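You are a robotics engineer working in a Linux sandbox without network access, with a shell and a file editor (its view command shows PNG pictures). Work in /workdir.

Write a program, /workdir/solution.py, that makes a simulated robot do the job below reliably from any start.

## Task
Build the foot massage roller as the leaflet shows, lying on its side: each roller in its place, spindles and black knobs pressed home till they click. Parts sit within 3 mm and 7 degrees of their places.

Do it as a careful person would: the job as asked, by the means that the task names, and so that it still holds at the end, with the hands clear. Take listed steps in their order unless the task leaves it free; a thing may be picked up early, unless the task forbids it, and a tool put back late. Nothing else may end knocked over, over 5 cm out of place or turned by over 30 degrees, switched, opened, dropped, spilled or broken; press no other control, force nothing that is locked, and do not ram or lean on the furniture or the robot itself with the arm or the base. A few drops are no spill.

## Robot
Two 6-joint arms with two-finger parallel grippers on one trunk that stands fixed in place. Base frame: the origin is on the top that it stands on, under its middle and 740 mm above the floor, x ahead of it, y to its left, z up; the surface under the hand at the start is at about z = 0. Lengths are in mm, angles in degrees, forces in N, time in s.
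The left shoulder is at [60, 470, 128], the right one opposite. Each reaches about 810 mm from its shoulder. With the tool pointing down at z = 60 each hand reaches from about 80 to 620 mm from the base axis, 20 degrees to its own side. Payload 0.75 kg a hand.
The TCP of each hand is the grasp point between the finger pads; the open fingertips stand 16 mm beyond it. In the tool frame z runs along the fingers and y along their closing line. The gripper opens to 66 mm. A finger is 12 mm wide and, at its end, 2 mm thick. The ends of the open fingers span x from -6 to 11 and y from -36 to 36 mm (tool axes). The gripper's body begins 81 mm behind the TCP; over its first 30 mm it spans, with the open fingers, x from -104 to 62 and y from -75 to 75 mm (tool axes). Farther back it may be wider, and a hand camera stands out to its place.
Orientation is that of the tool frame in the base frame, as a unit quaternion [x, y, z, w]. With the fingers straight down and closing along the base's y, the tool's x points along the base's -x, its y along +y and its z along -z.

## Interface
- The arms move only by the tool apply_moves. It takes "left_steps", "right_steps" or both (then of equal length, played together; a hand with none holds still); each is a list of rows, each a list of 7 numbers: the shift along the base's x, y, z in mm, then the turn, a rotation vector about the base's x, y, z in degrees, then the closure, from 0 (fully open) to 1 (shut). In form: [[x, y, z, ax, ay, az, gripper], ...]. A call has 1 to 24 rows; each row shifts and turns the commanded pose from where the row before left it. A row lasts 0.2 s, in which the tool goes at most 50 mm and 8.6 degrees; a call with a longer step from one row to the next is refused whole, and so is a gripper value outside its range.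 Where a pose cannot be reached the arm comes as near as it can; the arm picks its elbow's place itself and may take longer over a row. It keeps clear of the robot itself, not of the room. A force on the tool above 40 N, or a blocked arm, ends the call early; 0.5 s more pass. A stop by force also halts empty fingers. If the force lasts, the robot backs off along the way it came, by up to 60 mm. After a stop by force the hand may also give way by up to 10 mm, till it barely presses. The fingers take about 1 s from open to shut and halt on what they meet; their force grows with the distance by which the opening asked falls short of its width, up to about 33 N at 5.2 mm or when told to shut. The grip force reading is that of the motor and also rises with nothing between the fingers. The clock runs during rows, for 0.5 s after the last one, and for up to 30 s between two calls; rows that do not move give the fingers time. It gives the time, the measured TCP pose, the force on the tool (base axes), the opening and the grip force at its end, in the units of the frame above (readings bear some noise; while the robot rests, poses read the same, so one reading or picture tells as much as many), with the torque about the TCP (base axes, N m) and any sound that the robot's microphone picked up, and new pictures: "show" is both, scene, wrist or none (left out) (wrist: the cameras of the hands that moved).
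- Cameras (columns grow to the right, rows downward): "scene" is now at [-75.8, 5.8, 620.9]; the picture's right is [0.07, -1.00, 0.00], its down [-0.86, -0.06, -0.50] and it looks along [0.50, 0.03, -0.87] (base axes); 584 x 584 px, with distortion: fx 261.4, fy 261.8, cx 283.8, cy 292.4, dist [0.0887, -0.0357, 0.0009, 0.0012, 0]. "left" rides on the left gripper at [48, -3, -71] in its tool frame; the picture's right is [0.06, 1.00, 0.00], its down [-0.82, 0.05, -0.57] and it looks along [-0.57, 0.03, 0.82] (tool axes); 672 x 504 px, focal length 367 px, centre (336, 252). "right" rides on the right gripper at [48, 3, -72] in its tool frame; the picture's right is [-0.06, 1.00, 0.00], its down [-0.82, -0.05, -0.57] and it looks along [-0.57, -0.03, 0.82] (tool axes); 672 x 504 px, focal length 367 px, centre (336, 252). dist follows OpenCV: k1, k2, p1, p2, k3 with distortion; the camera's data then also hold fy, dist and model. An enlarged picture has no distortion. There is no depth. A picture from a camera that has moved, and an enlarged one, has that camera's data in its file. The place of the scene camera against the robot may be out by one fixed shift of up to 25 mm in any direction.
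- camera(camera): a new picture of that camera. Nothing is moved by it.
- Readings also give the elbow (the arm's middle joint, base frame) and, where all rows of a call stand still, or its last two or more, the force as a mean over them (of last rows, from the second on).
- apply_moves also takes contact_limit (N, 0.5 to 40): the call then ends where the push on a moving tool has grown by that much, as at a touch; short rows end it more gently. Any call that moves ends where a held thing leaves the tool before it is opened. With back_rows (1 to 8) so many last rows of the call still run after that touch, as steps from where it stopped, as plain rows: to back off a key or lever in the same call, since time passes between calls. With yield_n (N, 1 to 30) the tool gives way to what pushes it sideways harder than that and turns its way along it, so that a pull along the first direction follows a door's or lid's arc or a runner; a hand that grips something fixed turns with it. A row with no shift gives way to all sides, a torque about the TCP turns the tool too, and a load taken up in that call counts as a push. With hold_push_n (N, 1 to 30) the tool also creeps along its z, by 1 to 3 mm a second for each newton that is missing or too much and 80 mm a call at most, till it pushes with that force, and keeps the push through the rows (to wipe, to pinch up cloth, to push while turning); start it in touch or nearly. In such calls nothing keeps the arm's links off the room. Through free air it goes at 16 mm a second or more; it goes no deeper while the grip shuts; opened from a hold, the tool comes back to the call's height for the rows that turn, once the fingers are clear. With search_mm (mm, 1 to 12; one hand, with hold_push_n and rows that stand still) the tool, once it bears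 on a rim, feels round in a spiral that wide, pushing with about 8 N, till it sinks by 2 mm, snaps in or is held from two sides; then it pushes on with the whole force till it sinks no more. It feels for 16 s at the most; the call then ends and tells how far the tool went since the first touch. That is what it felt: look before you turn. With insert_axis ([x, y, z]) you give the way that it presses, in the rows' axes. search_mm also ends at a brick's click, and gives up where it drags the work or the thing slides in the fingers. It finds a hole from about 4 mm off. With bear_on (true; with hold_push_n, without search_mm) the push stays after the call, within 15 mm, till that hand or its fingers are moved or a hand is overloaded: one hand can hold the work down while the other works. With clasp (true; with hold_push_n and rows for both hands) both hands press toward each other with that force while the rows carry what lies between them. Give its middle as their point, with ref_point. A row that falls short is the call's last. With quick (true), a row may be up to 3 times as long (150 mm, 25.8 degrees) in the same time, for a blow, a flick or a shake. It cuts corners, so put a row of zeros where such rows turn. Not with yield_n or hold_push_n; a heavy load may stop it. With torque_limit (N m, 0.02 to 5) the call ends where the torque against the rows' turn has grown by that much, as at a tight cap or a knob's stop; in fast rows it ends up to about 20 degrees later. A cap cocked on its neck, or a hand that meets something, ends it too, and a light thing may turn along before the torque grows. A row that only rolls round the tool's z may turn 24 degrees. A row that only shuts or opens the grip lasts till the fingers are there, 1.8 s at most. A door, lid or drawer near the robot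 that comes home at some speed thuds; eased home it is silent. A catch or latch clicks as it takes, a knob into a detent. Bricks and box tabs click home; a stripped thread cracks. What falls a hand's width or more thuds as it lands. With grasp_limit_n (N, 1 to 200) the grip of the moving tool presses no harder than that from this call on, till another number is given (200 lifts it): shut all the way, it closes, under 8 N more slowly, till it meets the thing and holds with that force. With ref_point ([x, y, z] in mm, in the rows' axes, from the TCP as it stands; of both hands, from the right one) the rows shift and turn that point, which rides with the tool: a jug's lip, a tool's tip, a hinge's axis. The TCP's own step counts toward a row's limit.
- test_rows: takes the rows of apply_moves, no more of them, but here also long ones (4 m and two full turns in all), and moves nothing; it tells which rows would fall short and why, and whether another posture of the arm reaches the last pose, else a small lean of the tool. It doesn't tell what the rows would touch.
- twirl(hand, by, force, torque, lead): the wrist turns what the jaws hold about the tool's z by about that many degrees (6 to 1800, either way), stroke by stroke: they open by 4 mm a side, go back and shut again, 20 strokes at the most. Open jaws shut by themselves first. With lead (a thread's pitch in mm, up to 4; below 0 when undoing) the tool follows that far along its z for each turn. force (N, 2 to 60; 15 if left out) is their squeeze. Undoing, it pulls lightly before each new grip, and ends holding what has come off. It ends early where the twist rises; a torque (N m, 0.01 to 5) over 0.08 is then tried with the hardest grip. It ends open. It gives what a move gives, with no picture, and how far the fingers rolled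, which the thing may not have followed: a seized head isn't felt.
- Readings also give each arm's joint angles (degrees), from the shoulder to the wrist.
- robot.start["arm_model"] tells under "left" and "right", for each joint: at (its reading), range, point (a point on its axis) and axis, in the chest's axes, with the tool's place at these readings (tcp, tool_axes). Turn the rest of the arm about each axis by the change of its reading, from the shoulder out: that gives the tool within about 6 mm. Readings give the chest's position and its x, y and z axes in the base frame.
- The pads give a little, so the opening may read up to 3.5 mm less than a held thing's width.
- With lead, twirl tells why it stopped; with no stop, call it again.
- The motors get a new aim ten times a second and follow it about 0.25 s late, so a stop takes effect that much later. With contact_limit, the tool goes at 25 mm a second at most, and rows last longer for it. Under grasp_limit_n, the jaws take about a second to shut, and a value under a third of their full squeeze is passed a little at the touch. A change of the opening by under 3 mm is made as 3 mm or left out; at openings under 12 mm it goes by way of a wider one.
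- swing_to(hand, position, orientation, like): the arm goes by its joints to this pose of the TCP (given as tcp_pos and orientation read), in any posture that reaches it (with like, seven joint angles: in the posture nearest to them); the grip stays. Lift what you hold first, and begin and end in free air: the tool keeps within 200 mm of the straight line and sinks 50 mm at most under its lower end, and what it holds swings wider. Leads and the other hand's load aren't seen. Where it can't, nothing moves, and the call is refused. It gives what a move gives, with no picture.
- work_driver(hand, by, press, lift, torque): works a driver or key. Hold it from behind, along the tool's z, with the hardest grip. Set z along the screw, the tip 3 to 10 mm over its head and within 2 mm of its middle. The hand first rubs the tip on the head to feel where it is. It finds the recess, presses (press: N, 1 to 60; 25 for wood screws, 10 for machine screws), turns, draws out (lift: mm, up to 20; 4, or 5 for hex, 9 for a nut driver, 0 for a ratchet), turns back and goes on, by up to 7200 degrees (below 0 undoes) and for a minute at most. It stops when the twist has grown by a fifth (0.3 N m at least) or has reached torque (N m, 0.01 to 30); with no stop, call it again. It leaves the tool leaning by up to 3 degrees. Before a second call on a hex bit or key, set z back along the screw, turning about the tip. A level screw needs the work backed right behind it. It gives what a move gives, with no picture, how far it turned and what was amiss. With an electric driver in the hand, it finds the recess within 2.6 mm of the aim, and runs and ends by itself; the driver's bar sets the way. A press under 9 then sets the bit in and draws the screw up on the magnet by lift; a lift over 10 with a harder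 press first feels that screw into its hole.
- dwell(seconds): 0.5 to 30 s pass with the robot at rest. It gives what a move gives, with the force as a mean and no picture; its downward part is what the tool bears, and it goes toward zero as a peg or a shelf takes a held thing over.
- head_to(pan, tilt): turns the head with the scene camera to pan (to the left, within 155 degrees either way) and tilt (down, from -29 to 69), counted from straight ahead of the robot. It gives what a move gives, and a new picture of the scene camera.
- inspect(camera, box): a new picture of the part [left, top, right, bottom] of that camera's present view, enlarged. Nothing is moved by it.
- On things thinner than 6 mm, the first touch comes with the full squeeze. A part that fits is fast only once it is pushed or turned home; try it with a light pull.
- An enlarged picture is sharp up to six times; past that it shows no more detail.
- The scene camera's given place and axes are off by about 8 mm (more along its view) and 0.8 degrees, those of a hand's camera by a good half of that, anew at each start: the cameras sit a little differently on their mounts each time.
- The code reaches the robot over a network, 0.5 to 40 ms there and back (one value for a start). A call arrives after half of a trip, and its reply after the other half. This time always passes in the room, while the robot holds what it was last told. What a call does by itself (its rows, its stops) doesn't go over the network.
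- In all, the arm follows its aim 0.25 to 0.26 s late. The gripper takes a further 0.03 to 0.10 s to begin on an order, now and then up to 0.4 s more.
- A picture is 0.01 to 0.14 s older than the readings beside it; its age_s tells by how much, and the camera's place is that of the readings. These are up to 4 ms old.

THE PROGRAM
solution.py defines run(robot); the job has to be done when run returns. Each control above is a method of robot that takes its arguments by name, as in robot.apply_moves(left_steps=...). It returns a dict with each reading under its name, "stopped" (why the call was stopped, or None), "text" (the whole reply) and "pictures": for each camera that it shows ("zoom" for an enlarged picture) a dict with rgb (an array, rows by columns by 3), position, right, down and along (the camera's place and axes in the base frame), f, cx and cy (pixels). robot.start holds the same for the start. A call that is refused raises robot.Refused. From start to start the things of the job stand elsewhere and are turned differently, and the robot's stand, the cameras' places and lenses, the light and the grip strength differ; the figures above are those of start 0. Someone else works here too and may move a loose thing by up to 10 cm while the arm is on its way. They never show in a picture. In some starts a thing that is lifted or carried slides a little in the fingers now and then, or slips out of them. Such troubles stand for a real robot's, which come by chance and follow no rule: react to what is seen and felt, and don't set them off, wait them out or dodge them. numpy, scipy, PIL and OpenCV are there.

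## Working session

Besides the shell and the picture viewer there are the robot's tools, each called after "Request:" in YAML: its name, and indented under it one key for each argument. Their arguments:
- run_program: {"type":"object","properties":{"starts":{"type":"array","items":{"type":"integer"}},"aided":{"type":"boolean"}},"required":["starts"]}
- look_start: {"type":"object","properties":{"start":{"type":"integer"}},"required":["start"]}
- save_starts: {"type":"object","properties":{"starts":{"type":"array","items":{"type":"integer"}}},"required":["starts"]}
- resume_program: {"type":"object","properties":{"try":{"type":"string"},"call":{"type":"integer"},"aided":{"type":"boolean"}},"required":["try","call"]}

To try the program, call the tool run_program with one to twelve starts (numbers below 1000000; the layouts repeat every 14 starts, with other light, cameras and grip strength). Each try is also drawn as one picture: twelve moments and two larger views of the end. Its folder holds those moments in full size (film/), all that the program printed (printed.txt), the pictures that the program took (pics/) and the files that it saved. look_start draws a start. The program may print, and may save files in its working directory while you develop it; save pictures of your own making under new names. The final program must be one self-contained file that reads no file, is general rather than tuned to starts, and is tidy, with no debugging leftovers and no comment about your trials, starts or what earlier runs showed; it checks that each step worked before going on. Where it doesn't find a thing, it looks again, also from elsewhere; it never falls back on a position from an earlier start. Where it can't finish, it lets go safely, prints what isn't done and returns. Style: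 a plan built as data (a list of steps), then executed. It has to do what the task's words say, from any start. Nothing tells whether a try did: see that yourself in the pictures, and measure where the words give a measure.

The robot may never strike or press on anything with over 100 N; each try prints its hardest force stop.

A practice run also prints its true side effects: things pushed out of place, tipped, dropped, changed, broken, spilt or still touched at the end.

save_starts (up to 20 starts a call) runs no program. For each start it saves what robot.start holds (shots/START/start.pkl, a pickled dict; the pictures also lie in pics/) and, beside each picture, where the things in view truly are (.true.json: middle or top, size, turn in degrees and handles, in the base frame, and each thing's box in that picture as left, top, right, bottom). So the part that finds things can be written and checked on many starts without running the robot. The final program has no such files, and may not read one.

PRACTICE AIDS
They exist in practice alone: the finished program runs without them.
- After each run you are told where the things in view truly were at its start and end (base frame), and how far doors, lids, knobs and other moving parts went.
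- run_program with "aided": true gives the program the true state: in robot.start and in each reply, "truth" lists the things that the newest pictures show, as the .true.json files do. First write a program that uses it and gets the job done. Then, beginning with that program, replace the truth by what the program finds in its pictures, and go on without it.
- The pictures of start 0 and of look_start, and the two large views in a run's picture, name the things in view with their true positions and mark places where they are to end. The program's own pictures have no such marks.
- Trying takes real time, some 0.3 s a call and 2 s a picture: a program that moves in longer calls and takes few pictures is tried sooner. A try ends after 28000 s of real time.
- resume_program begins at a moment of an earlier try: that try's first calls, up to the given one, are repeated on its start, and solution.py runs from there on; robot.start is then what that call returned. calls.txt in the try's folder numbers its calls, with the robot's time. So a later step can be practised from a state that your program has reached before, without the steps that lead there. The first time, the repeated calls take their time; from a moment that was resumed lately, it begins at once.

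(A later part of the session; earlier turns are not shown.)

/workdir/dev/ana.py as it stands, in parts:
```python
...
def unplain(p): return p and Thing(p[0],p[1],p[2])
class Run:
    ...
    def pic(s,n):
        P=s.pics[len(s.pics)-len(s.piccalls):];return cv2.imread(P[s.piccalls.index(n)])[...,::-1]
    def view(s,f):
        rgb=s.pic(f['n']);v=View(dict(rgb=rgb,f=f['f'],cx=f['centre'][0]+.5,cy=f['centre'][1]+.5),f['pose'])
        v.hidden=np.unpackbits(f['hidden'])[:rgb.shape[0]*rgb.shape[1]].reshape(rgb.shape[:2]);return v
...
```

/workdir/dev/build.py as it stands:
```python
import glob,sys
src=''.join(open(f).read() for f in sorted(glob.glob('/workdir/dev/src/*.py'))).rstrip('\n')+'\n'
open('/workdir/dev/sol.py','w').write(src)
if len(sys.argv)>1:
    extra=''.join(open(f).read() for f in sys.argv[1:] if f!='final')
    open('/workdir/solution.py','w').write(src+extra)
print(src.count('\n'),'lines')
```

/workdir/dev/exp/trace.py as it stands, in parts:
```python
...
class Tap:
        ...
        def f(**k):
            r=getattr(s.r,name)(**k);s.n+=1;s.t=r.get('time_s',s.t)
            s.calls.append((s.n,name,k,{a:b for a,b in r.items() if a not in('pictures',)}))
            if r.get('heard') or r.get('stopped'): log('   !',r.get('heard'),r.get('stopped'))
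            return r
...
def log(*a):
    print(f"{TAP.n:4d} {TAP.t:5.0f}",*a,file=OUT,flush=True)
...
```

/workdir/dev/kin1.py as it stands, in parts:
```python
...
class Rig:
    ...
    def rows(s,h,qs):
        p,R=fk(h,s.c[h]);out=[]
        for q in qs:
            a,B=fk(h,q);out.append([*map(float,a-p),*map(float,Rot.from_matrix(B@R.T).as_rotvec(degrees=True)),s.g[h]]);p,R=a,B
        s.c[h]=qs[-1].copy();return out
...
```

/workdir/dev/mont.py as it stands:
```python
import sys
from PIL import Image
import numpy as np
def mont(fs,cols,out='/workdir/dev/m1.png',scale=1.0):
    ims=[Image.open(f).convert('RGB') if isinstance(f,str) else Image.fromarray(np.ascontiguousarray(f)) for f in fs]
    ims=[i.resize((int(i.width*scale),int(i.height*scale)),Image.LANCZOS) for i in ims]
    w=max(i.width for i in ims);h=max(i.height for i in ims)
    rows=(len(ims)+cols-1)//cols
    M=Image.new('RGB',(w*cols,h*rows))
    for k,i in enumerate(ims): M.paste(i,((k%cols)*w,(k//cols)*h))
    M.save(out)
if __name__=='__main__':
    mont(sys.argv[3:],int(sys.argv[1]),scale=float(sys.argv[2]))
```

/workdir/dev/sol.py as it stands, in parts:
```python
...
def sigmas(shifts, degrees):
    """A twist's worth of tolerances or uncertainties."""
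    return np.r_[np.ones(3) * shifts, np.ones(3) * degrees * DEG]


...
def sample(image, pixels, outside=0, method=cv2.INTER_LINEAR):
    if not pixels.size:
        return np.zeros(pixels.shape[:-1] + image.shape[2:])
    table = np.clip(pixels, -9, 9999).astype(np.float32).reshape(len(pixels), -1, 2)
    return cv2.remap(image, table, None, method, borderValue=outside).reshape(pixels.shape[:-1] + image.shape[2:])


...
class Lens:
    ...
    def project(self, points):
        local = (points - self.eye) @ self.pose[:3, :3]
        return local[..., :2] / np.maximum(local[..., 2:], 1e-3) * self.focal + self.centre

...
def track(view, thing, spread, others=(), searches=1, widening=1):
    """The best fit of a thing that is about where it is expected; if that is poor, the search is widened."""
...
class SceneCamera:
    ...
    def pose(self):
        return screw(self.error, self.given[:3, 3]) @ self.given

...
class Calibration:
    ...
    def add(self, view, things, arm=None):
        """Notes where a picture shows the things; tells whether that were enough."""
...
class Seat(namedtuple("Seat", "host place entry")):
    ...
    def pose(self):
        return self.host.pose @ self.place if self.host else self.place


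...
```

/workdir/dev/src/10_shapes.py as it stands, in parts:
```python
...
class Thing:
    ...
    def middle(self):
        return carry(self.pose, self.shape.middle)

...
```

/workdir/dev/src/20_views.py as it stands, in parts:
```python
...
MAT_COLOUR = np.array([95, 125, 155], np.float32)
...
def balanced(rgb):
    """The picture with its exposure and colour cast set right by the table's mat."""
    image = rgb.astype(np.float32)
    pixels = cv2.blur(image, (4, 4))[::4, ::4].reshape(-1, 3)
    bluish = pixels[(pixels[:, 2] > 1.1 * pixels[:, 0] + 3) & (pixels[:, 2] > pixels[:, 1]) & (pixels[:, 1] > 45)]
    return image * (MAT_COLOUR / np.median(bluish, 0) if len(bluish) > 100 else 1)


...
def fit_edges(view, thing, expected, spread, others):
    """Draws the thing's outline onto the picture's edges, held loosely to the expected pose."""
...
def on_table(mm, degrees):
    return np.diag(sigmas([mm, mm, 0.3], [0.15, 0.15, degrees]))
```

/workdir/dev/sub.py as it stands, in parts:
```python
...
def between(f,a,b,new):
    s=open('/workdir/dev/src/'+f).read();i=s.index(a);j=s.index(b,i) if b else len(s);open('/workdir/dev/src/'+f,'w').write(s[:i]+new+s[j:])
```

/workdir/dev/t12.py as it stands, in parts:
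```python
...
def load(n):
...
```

View /workdir/dev/m1.png

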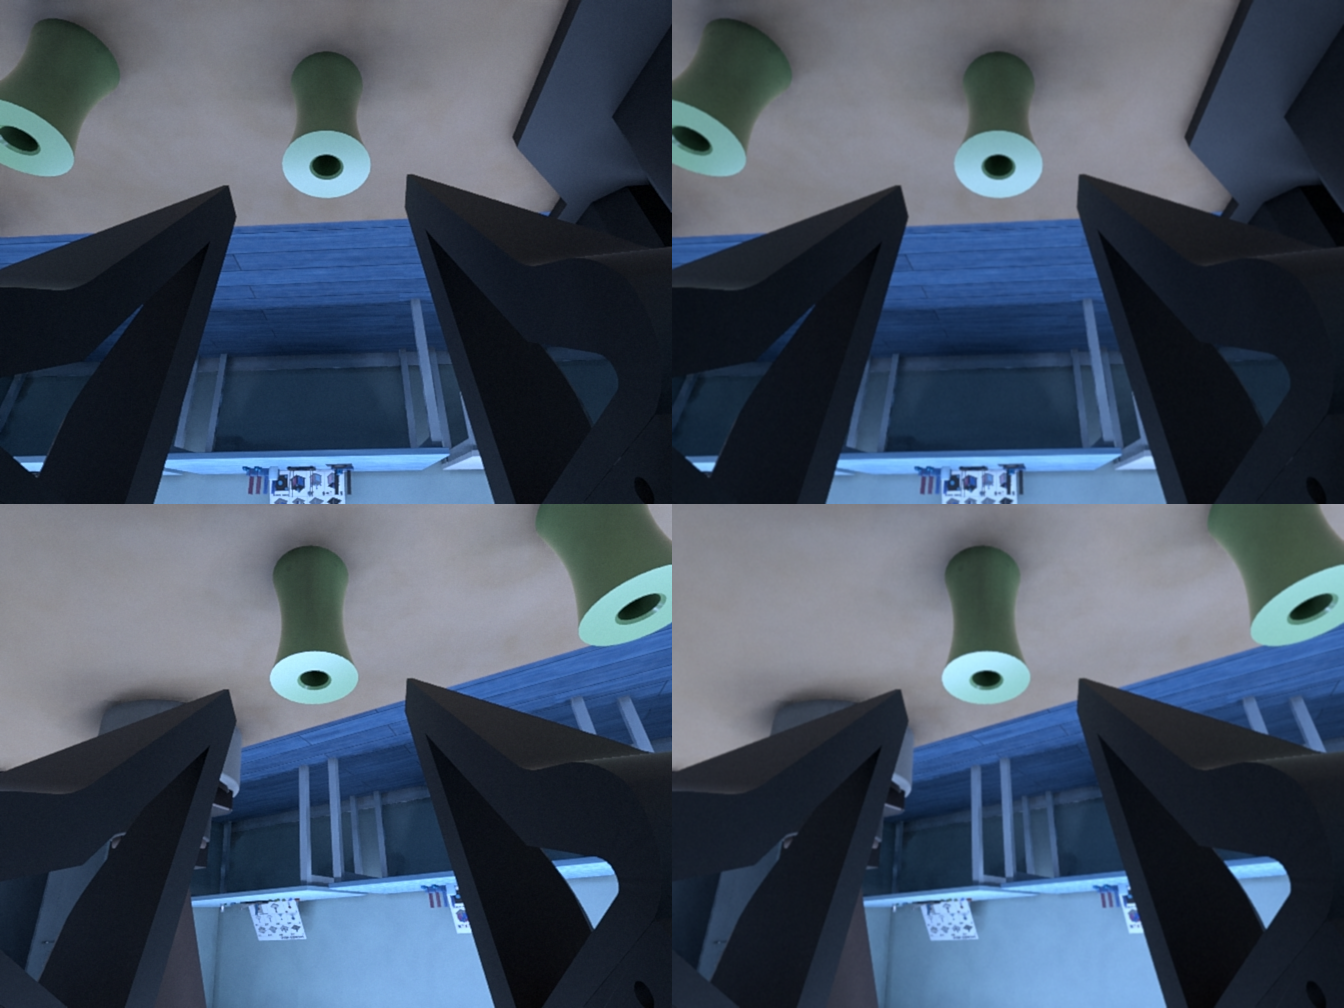

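```bash
cd /workdir/dev; cat > t53.py <<'E'
from ana import *
R=Run('051_start121')
ims=[]
F=[f for f in R.fits if f['n'] in R.piccalls and R.calls[f['n']][2].get('camera')=='right']
ns=sorted(set(f['n'] for f in F))
print(ns[:40])
sel=ns[0:1]+[n for n in ns if n<454][-3:]+[454,484]
for n in sel:
    raw=R.pic(n)
    image=raw.astype(np.float32)
    pixels = cv2.blur(image, (4, 4))[::4, ::4].reshape(-1, 3)
    bluish = pixels[(pixels[:, 2] > 1.1 * pixels[:, 0] + 3) & (pixels[:, 2] > pixels[:, 1]) & (pixels[:, 1] > 45)]
    print(n,len(bluish),np.median(bluish,0) if len(bluish) else None,raw[60,200],raw.reshape(-1,3).mean(0))
    ims+= [raw.copy()]
mont(ims,3,'m1.png')
E
python3 t53.py; sed -n 1,30p src/30_arm.py; grep -n "def look" -A14 src/30_arm.py
```

```text
[210, 258, 454, 465, 475, 484, 493, 503, 514, 524, 533]
210 0 None [110 105 106] [88.43 72.68 64.26]
210 0 None [110 105 106] [88.43 72.68 64.26]
258 0 None [91 87 88] [94.41 76.69 67.  ]
454 0 None [133 127 125] [88.72 72.44 60.45]
484 0 None [161 148 146] [110.57  92.68  78.47]

# ---------------------------------------------------------------- the arms

UPPER_ARM, FOREARM, WRIST_TO_TCP = np.array([59.55, 0, 300]), 300.0, 199.8
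FULL_GAP = 66.0
JOINT_FRICTION = np.array([0.37, 0.62, 0.43, 0.14, 0.15, 0.28]) * DEG  # how far a joint trails its aim
JOINT_SCATTER = np.array([0.10, 0.14, 0.16, 0.11, 0.08, 0.18]) * DEG
JOINT_STIFFNESS = np.array([4, 5, 5, 1, 1, 1]) * 1000 / DEG  # N mm / rad
LAG_TRUST = np.array([0.5, 0.55, 0.6, 0.35, 0.35, 0.45])
JOINT_SETS = [list(joints) for n in range(1, 7) for joints in itertools.combinations(range(6), n)]
# What the readings may be off by: joint zeros, joints giving under weight, the camera's mount, the arm's foot.
ARM_ERRORS = np.r_[np.array([1.5, 1.5, 1.5, 3, 2, 3]) * DEG, np.full(6, 0.25 * DEG), sigmas(5, 0.5), [1.5] * 3]


class Linkage:
    """The geometry of one arm, and the errors of its readings as far as they are known."""

    def __init__(self, side, start):
        self.side, self.inward = side, -1 if side == "left" else 1
        self.shoulder = np.array([60, -470 * self.inward, start["chest position"][2]])
        self.berth = shift(300, -450 * self.inward, 245) @ pointing(5 * self.inward)
        self.errors = np.zeros(len(ARM_ERRORS))
        self.picture = start["pictures"][side]
        self.mount = inverse(self.chain(self.angles_read(start))[0]) @ given_pose(self.picture)

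    def chain(self, angles):
        """The pose of the TCP as the motors reckon it, and a point on each joint's axis, and the axes."""
        pose, points, axes = np.eye(4), [], []
        links = (self.shoulder, (0, 0, 0), UPPER_ARM, (0, 0, FOREARM), (0, 0, 0), (0, 0, 0))
        for link, axis, angle in zip(links, "zyyzyz", angles):
254:    def look(self):
255-        lens = self.lens()
256-        view = View(self.robot.camera(camera=self.side)["pictures"][self.side], lens.pose)
257-        view.hidden = lens.hidden
258-        return view
259-
260-
261-def pointing(heading, tilt=0.0):
262-    """A hand that points down, its camera looking along the heading, and tilted that way."""
263-    return turn("z", heading) @ turn("y", 180 - tilt)
264-
```

View /workdir/dev/m1.png

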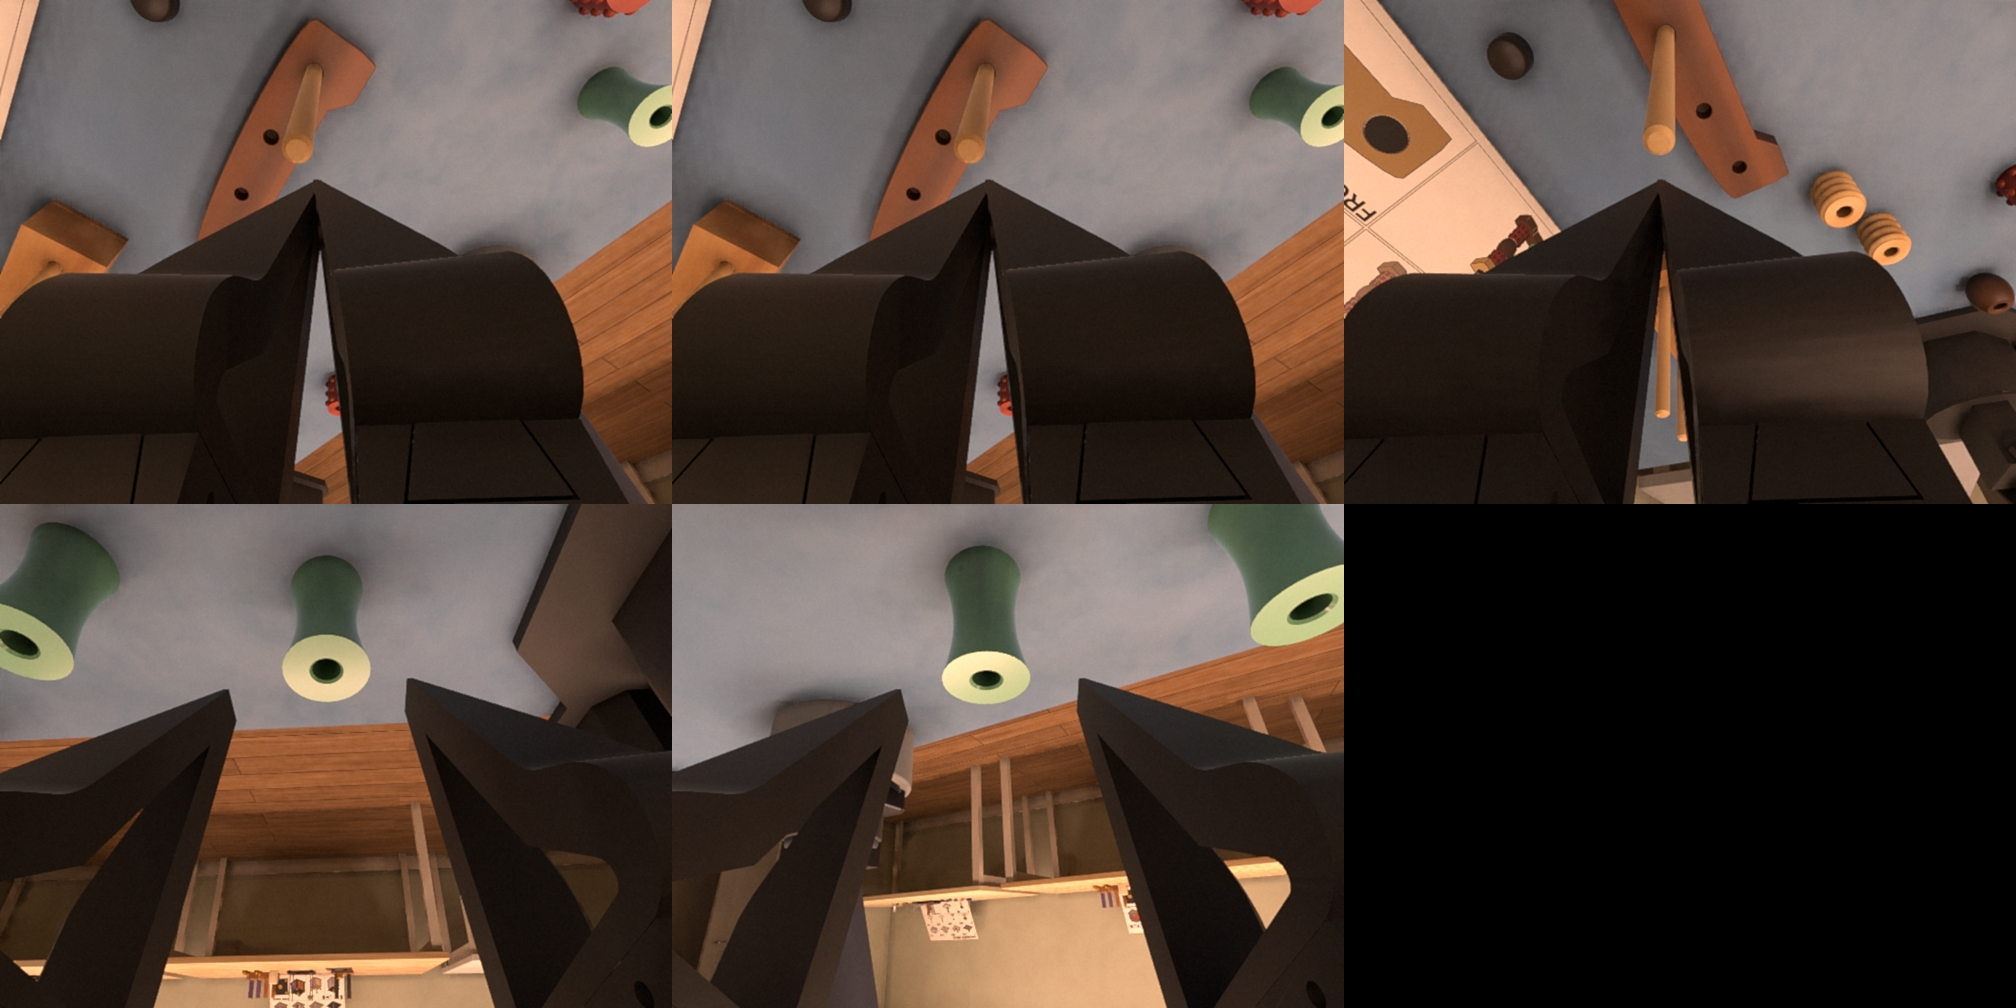

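```bash
cd /workdir/dev; cat > t54.py <<'E'
from dbg import *
import re,random
def old(px):
    b = px[(px[:, 2] > 1.1 * px[:, 0] + 3) & (px[:, 2] > px[:, 1]) & (px[:, 1] > 45)]
    return np.median(b,0) if len(b)>100 else np.full(3,np.nan),len(b)
def new(px,q=99,w=0.3):
    px=px[px[:,1]>45]
    bl=np.log(px[:,2]+3)-np.log(px[:,0]+3)
    m=px[bl>np.percentile(bl,q)-w]
    return np.median(m,0),len(m)
random.seed(0);rows=[]
seen=set()
for d in sorted(glob.glob('/workdir/runs/0[2-5]*_start*'),reverse=True):
    s=d.split('start')[1]
    if s in seen: continue
    P=glob.glob(d+'/pics/*.png')
    if len(P)<100: continue
    seen.add(s)
    for cam in('left','right','zoom'):
        Q=[p for p in P if p.endswith(cam+'.png')]
        for p in random.sample(Q,min(len(Q),12)):
            im=cv2.imread(p)[...,::-1].astype(np.float32);px=cv2.blur(im,(4,4))[::4,::4].reshape(-1,3)
            rows.append((s,cam,p,*old(px),*new(px)))
pickle.dump(rows,open('cast.pkl','wb'))
print(len(seen),len(rows))
import collections
G=collections.defaultdict(list)
for r in rows: G[r[0],r[1]].append(np.log(r[5][2]/r[5][0]))
v=sorted((round(float(np.median(x)),2),k) for k,x in G.items())
print(v[:8],v[-6:]);print(np.percentile([a for a,_ in v],[5,25,50,75,95]))
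for name,i in(('old',3),('new',5)):
    G=collections.defaultdict(list)
    for r in rows: G[r[0],r[1]].append(np.log(r[i][2]/r[i][0]))
    dev=np.concatenate([np.abs(np.array(x)-np.nanmedian(x)) for x in G.values()])
    print(name,'nan',np.isnan(dev).sum(),np.nanpercentile(dev,[50,90,99,99.8,100]).round(3))
D=sorted(((float(np.abs(np.log(r[3]/r[5])).max()),r[2][14:],r[3],r[5],r[4],r[6]) for r in rows if np.isfinite(r[3][0])),key=lambda x:-x[0])
for x in D[:14]: print(x)
print(np.percentile([x[0] for x in D],[50,90,99]))
E
python3 t54.py 2>&1 | grep -v Warn
```

```text
  dev=np.concatenate([np.abs(np.array(x)-np.nanmedian(x)) for x in G.values()])
82 2952
[(-0.07, ('121', 'right')), (0.15, ('96', 'left')), (0.15, ('96', 'right')), (0.16, ('112', 'right')), (0.17, ('103', 'left')), (0.17, ('108', 'right')), (0.18, ('80', 'right')), (0.19, ('102', 'left'))] [(0.46, ('106', 'zoom')), (0.47, ('116', 'left')), (0.47, ('65', 'right')), (0.47, ('85', 'left')), (0.47, ('93', 'zoom')), (0.49, ('101', 'zoom'))]
[0.2  0.27 0.32 0.37 0.43]
old nan 13 [0.01 0.03 0.06 0.07 0.07]
new nan 0 [0.01 0.03 0.06 0.07 0.5 ]
(0.20350949466228485, '051_start120/pics/612_right.png', array([112.69, 129.81, 142.  ], dtype=float32), array([ 91.94, 106.06, 117.06], dtype=float32), 3191, 4531)
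(0.18565458059310913, '040_start51/pics/619_right.png', array([142.75, 165.06, 183.81], dtype=float32), array([118.56, 140.62, 159.88], dtype=float32), 4181, 5778)
(0.17583860456943512, '044_start93/pics/607_right.png', array([ 92.25, 112.5 , 133.38], dtype=float32), array([ 77.38,  97.06, 117.88], dtype=float32), 4881, 6012)
(0.17354515194892883, '044_start95/pics/616_right.png', array([141.75, 164.25, 173.  ], dtype=float32), array([123.31, 140.06, 145.44], dtype=float32), 1789, 3397)
(0.13635438680648804, '042_start64/pics/629_right.png', array([117.19, 147.19, 172.31], dtype=float32), array([102.25, 128.69, 153.69], dtype=float32), 4869, 5943)
(0.115332692861557, '050_start108/pics/1005_right.png', array([116.06, 127.38, 137.25], dtype=float32), array([104.81, 113.5 , 123.62], dtype=float32), 3671, 4303)
(0.10993985831737518, '040_start49/pics/619_right.png', array([107.16, 131.19, 156.66], dtype=float32), array([ 96.  , 119.44, 143.62], dtype=float32), 4482, 5625)
(0.10716449469327927, '040_start43/pics/779_right.png', array([ 93.25, 114.41, 131.  ], dtype=float32), array([ 84.81, 103.38, 117.69], dtype=float32), 2870, 3957)
(0.10467873513698578, '051_start120/pics/444_right.png', array([109.62, 122.75, 132.38], dtype=float32), array([100.62, 111.69, 119.22], dtype=float32), 5914, 7042)
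(0.09957550466060638, '047_start96/pics/542_right.png', array([125.44, 138.  , 142.44], dtype=float32), array([115.75, 125.88, 128.94], dtype=float32), 1387, 6149)
(0.09815351665019989, '040_start43/pics/636_right.png', array([ 90.25, 110.88, 127.69], dtype=float32), array([ 81.81, 102.44, 119.69], dtype=float32), 7367, 8294)
(0.09757737070322037, '040_start43/pics/628_right.png', array([104.88, 128.62, 148.62], dtype=float32), array([ 95.12, 119.  , 138.69], dtype=float32), 6906, 7930)
(0.09477578103542328, '040_start53/pics/108_right.png', array([115.56, 130.66, 140.31], dtype=float32), array([105.84, 119.  , 127.62], dtype=float32), 3346, 4170)
(0.09078922867774963, '043_start82/pics/450_right.png', array([144.38, 165.31, 179.31], dtype=float32), array([132.12, 151.69, 163.75], dtype=float32), 4577, 6776)
[0.   0.02 0.07]
```

```bash
cd /workdir/dev; cat > t55.py <<'E'
from dbg import *
import collections
rows=pickle.load(open('cast.pkl','rb'))
G=collections.defaultdict(list)
for r in rows: G[r[0],r[1]].append(r)
out=[]
for k,x in G.items():
    b=np.array([np.log(r[5][2]/r[5][0]) for r in x]);m=np.median(b)
    out+=[(abs(bb-m),r) for bb,r in zip(b,x)]
out.sort(key=lambda x:-x[0])
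for d,r in out[:5]: print(round(d,2),r[2][14:],r[3:])
print([r[2][14:] for r in rows if np.isnan(r[3][0]) and r[0]!='121'])
mont([cv2.resize(cv2.imread(r[2])[...,::-1],(448,336)) for d,r in out[:3]],3,'m1.png')
E
python3 t55.py
```

```text
0.5 040_start43/pics/121_right.png (array([nan, nan, nan]), 68, array([101.56, 101.81,  86.75], dtype=float32), 2121)
0.07 051_start109/pics/631_right.png (array([110.25, 132.31, 146.19], dtype=float32), 2248, array([104.38, 123.94, 136.  ], dtype=float32), 3287)
0.07 051_start125/pics/000_right.png (array([125.25, 144.69, 167.19], dtype=float32), 7257, array([125.06, 144.44, 166.75], dtype=float32), 7464)
0.07 037_start41/pics/870_right.png (array([131.12, 150.75, 174.44], dtype=float32), 7385, array([130.75, 150.06, 173.31], dtype=float32), 7474)
0.07 042_start59/pics/554_right.png (array([140.94, 159.56, 175.06], dtype=float32), 7480, array([140.38, 158.88, 174.06], dtype=float32), 8043)
['040_start43/pics/121_right.png']
```

View /workdir/dev/m1.png

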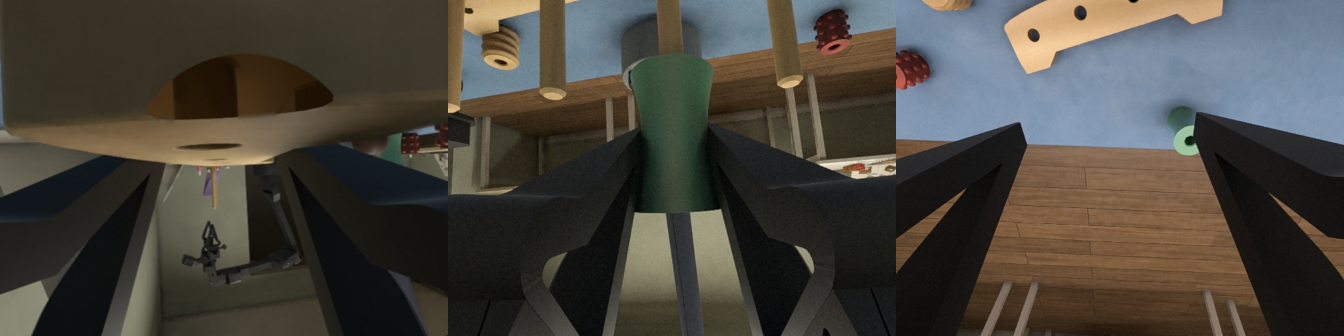

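```bash
cd /workdir/dev; cat > e34.py <<'E'
from sub import *
between('20_views.py','def balanced(rgb):','class Lens:','''def balanced(rgb):
    """The picture with its exposure and colour cast set right by the table's mat, the bluest thing in sight."""
    image = rgb.astype(np.float32)
    pixels = cv2.blur(image, (4, 4))[::4, ::4].reshape(-1, 3) + 1
    pixels = pixels[pixels[:, 1] >= min(45, np.percentile(pixels[:, 1], 80))]
    blueness = np.log(pixels[:, 2] / pixels[:, 0])
    return image * (MAT_COLOUR / np.median(pixels[blueness > np.percentile(blueness, 99) - 0.27], 0))


''')
E
cat sub.py; python3 e34.py; sed -n '/def balanced/,/^class Lens/p' src/20_views.py; python3 build.py; cat > t56.py <<'E'
from ana import *
for name,ns in (('051_start121',(210,258,454,484)),):
    R=Run(name)
    for n in ns:
        for f in [f for f in R.fits if f['n']==n]:
            v=R.view(f);T=unplain(f['fit'])
            g=fit_edges(v,T,T,on_table(1,1),[])
            print(n,f['who'],T.kind,np.round(f['score'],2),round(g.edges,2),round(g.colour,2))
E
python3 t56.py; grep -B3 "does not lie" /workdir/runs/051_start12[24]/trace.txt /workdir/runs/051_start113/trace.txt | grep "spot\|SETB" | cut -c15-170
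```

```text
def sub(f,a,b):
    s=open('/workdir/dev/src/'+f).read();assert s.count(a)==1,(f,a,s.count(a));open('/workdir/dev/src/'+f,'w').write(s.replace(a,b))
def between(f,a,b,new):
    s=open('/workdir/dev/src/'+f).read();i=s.index(a);j=s.index(b,i) if b else len(s);open('/workdir/dev/src/'+f,'w').write(s[:i]+new+s[j:])
def balanced(rgb):
    """The picture with its exposure and colour cast set right by the table's mat, the bluest thing in sight."""
    image = rgb.astype(np.float32)
    pixels = cv2.blur(image, (4, 4))[::4, ::4].reshape(-1, 3) + 1
    pixels = pixels[pixels[:, 1] >= min(45, np.percentile(pixels[:, 1], 80))]
    blueness = np.log(pixels[:, 2] / pixels[:, 0])
    return image * (MAT_COLOUR / np.median(pixels[blueness > np.percentile(blueness, 99) - 0.27], 0))


class Lens:
2258 lines
210 measure_host dark cheek [0.9  0.4  0.67 0.63] 0.84 0.84
210 measure_piece spindle [0.81 0.12 1.   0.43] 0.83 0.88
258 measure_host dark cheek [0.91 0.41 0.66 0.65] 0.83 0.76
258 measure_piece spindle [0.83 0.1  1.   0.49] 0.81 0.85
454 spot spool roller [0.91 0.   1.   0.77] 0.91 0.58
484 spot spool roller [0.94 0.02 1.   0.92] 0.93 0.89
051_start122/trace.txt- 343   503     spot ball roller e0.57 c0.46 s1.00 d[ 0.3  2.  -3.2][-0.3 -0.   0. ]
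051_start122/trace.txt: 343   503   SETBACK the ball roller does not lie as it was seen
051_start122/trace.txt- 351   521     spot ball roller e0.45 c0.34 s1.00 d[-1.7 -3.5 -1.9][-0.3 -0.   0. ]
051_start122/trace.txt: 351   521   SETBACK the ball roller does not lie as it was seen
051_start122/trace.txt- 359   537     spot ball roller e0.44 c0.30 s1.00 d[-0.7 -1.1 -0.1][ 0.   0.1 -0. ]
051_start122/trace.txt: 359   537   SETBACK the ball roller does not lie as it was seen
051_start122/trace.txt- 367   554     spot ball roller e0.49 c0.33 s1.00 d[-1.  -3.4 -2.2][-0.3  0.  -0. ]
051_start122/trace.txt: 367   554   SETBACK the ball roller does not lie as it was seen
051_start122/trace.txt- 723  1071     spot studded roller e0.17 c0.00 s1.00 d[-5.4 -1.1  1.7][ 0.  0. -0.]
051_start122/trace.txt: 723  1071   SETBACK the studded roller does not lie as it was seen
051_start124/trace.txt- 474   830     spot spool roller e0.15 c0.00 s1.00 d[-0.2 -0.6  0.1][ 0. -0.  0.]
051_start124/trace.txt: 474   830   SETBACK the spool roller does not lie as it was seen
051_start113/trace.txt- 732  1195     spot studded roller e0.25 c0.00 s1.00 d[ 1.8  2.  -0.3][-0.  0.  0.]
051_start113/trace.txt: 732  1195   SETBACK the studded roller does not lie as it was seen
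```

```bash
cd /workdir/dev; grep -v "settled\|dip \|wiggle" /workdir/runs/051_start122/trace.txt | awk '$1>=338 && $1<=385' | cut -c1-190; python3 ana.py 051_start122 343 351 359 367
```

```text
 339   492   survey 18 missing {} lying [] cheek [222.7 148.4  -0.3] pieces 4
 339   492 STEP the ball roller of layer 1 on spindle 1 (cpu 70 mem 226)
 339   492   move ball roller [ 229.8 -116.3   18. ] left tilt30 J[-67.2  43.9  66.9 -28.8  51.7  59.5] -> dark cheek [263.2 211.5  15.7]
 343   503     spot ball roller e0.57 c0.46 s1.00 d[ 0.3  2.  -3.2][-0.3 -0.   0. ]
 343   503   SETBACK the ball roller does not lie as it was seen
 347   510   survey 18 missing {} lying ['knob'] cheek [222.7 148.4  -0.3] pieces 4
 347   510 STEP the ball roller of layer 1 on spindle 1 (cpu 75 mem 227)
 347   510   move ball roller [ 231.9 -109.6   18. ] left tilt30 J[-68.4  40.1  74.1 -24.8  43.5  46.8] -> dark cheek [263.2 211.5  15.7]
 351   521     spot ball roller e0.45 c0.34 s1.00 d[-1.7 -3.5 -1.9][-0.3 -0.   0. ]
 351   521   SETBACK the ball roller does not lie as it was seen
 355   528   survey 18 missing {} lying [] cheek [222.7 148.5  -0.3] pieces 4
 355   528 STEP the ball roller of layer 1 on spindle 1 (cpu 78 mem 227)
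 355   528   move ball roller [ 230.7 -109.2   18. ] left tilt30 J[-67.6  41.2  72.1 -27.5  47.   54.2] -> dark cheek [263.2 211.6  15.7]
 359   537     spot ball roller e0.44 c0.30 s1.00 d[-0.7 -1.1 -0.1][ 0.   0.1 -0. ]
 359   537   SETBACK the ball roller does not lie as it was seen
 363   544   survey 18 missing {} lying [] cheek [222.7 148.5  -0.3] pieces 4
 363   544 STEP the ball roller of layer 1 on spindle 1 (cpu 81 mem 227)
 363   544   move ball roller [ 231.1 -110.    18. ] left tilt30 J[-68.3  40.4  73.4 -25.6  44.5  48.8] -> dark cheek [263.3 211.6  15.7]
 367   554     spot ball roller e0.49 c0.33 s1.00 d[-1.  -3.4 -2.2][-0.3  0.  -0. ]
 367   554   SETBACK the ball roller does not lie as it was seen
 371   561   survey 18 missing {} lying [] cheek [222.7 148.5  -0.3] pieces 4
 371   561 STEP the ball roller of layer 1 on spindle 1 (cpu 85 mem 227)
 371   561   move ball roller [230.1 469.6  18. ] left tilt0 J[  0.1 -20.9 154.5  -1.7  47.7 -30.7] -> dark cheek [263.3 211.6  15.7]
 375   568     spot ball roller e0.90 c0.83 s1.00 d[0.8 0.1 0.2][-0. -0. -0.]
 377   571     spot ball roller e0.89 c0.82 s1.00 d[0.4 0.  0.5][-0.1  0.  -0. ]
 381   576    took gap 33.0
 385   584     measure_load ball roller e0.95 c0.89 s0.81 d[ 0.1 -2.7  0.8][ 0.5 -0.  -0. ]
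 385   584     measure_host dark cheek e0.79 c0.84 s0.91 d[-0.9 -0.9 -0.2][ 0.  -0.3 -0.2]
```

View /workdir/dev/m1.png

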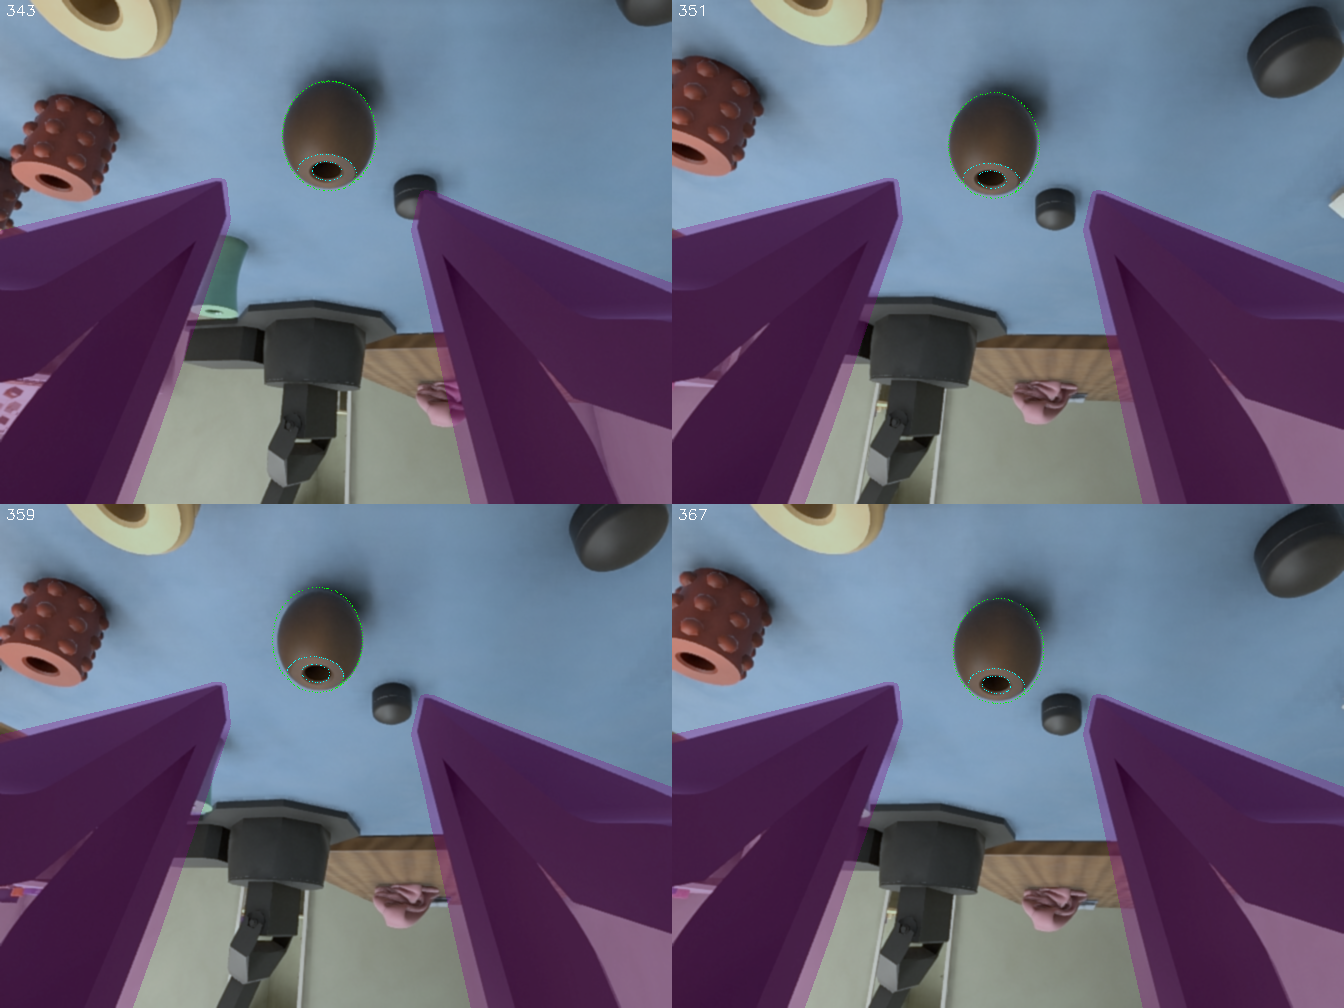

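```bash
cd /workdir/dev; grep "ball roller" /workdir/runs/051_start122/trace.txt | awk '$1>385' | cut -c1-190 | head -20; cat > t57.py <<'E'
from ana import *
R=Run('051_start122');ims=[]
for n in (343,351,359,367):
    f=[f for f in R.fits if f['n']==n and f['who']=='spot'][0]
    v=R.view(f);T=unplain(f['fit'])
    for sp in ([[3,3,1.2],[.4,.4,.1]],[[3,3,3],[6,6,.1]]):
        g=track(v,T,np.diag(sigmas(*sp)),[],3)
        print(n,round(g.edges,2),round(g.colour,2),g.thing.middle.round(1),g.thing.pose[:3,2].round(2))
    c=v.project(T.middle[None])[0].astype(int)
    im=np.uint8(v.image.clip(0,255))[c[1]-70:c[1]+70,c[0]-70:c[0]+70]
    ims.append(cv2.resize(im,None,fx=3,fy=3));ims.append(cv2.resize(np.uint8(np.dstack([v.masks['brown'],v.masks['dark'],v.masks['black']])*255)[c[1]-70:c[1]+70,c[0]-70:c[0]+70],None,fx=3,fy=3))
mont(ims,4,'m1.png')
E
python3 t57.py; grep -n "ball" src/10_shapes.py
```

```text
 389   587     measure_load ball roller e0.95 c0.86 s0.79 d[ 0. -0.  0.][-0. -0. -0.]
 400   603     measure_piece ball roller e0.79 c0.89 s1.00 d[-0.3  0.4 -0.1][-0.1  0.  -0. ]
 609   907 STEP the ball roller of layer 2 on spindle 4 (cpu 110 mem 230)
 609   907   move ball roller [ 229.9 -116.3   18. ] left tilt20 J[-71.3  45.9  60.2 -11.7  57.3  29.8] -> dark cheek [181.1  86.7  51.7]
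 614   917     spot ball roller e0.65 c0.54 s1.00 d[-0.6  1.7 -3.9][-0.2 -0.  -0. ]
 617   921     spot ball roller e0.87 c0.68 s1.00 d[-0.2 -1.1 -2.2][ 0.1 -0.   0. ]
 625   932     measure_load ball roller e0.95 c0.85 s0.76 d[ 1.1  1.5 -0.5][ 1.  -0.5  0. ]
 636   942     measure_load ball roller e0.95 c0.83 s0.77 d[0. 0. 0.][0.1 0.  0. ]
 648   959     measure_piece ball roller e0.80 c0.76 s1.00 d[-0.2 -0.6 -0.2][ 0.  0. -0.]
 648   959 STEP the ball roller of layer 3 on spindle 1 (cpu 113 mem 230)
 648   959   move ball roller [203.2 383.7  18. ] left tilt30 J[ -50.3   -2.2  143.    14.9   67.4 -157.6] -> dark cheek [260.  215.1  87.7]
 653   972     spot ball roller e0.91 c0.81 s1.00 d[ 0.5 -0.1 -0.9][ 0. -0.  0.]
 655   975     spot ball roller e0.88 c0.76 s1.00 d[ 0.7 -0.8  0.7][-0.1 -0.   0. ]
 664   995     measure_load ball roller e0.92 c0.78 s0.78 d[0.3 0.6 0.7][0.8 0.5 0. ]
 673  1003     measure_load ball roller e0.96 c0.79 s0.76 d[-0.  0.  0.][ 0.3  0.3 -0. ]
 685  1018     measure_piece ball roller e0.78 c0.94 s1.00 d[-0.2  0.4 -0.2][-0.1  0.   0. ]
343 0.85 0.54 [ 229.1 -116.    12.6] [-0.  0.  1.]
343 0.92 0.58 [ 229.2 -116.    12.4] [-0.02 -0.02  1.  ]
351 0.75 0.51 [ 229.3 -115.4   13.5] [-0.    0.01  1.  ]
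351 0.88 0.54 [ 229.1 -116.1   12.4] [-0.01 -0.02  1.  ]
359 0.48 0.31 [ 230.3 -113.5   16. ] [0. 0. 1.]
359 0.88 0.49 [ 229.1 -116.1   12.6] [-0.02 -0.02  1.  ]
367 0.78 0.51 [ 229.3 -115.6   13.2] [-0.    0.01  1.  ]
367 0.89 0.51 [ 229.1 -116.2   12.4] [-0.01 -0.02  1.  ]
111:    "ball roller": Roller("dark", 36, lambda z: np.sqrt(18.4 ** 2 - 0.672 * (z - 18) ** 2)),
```

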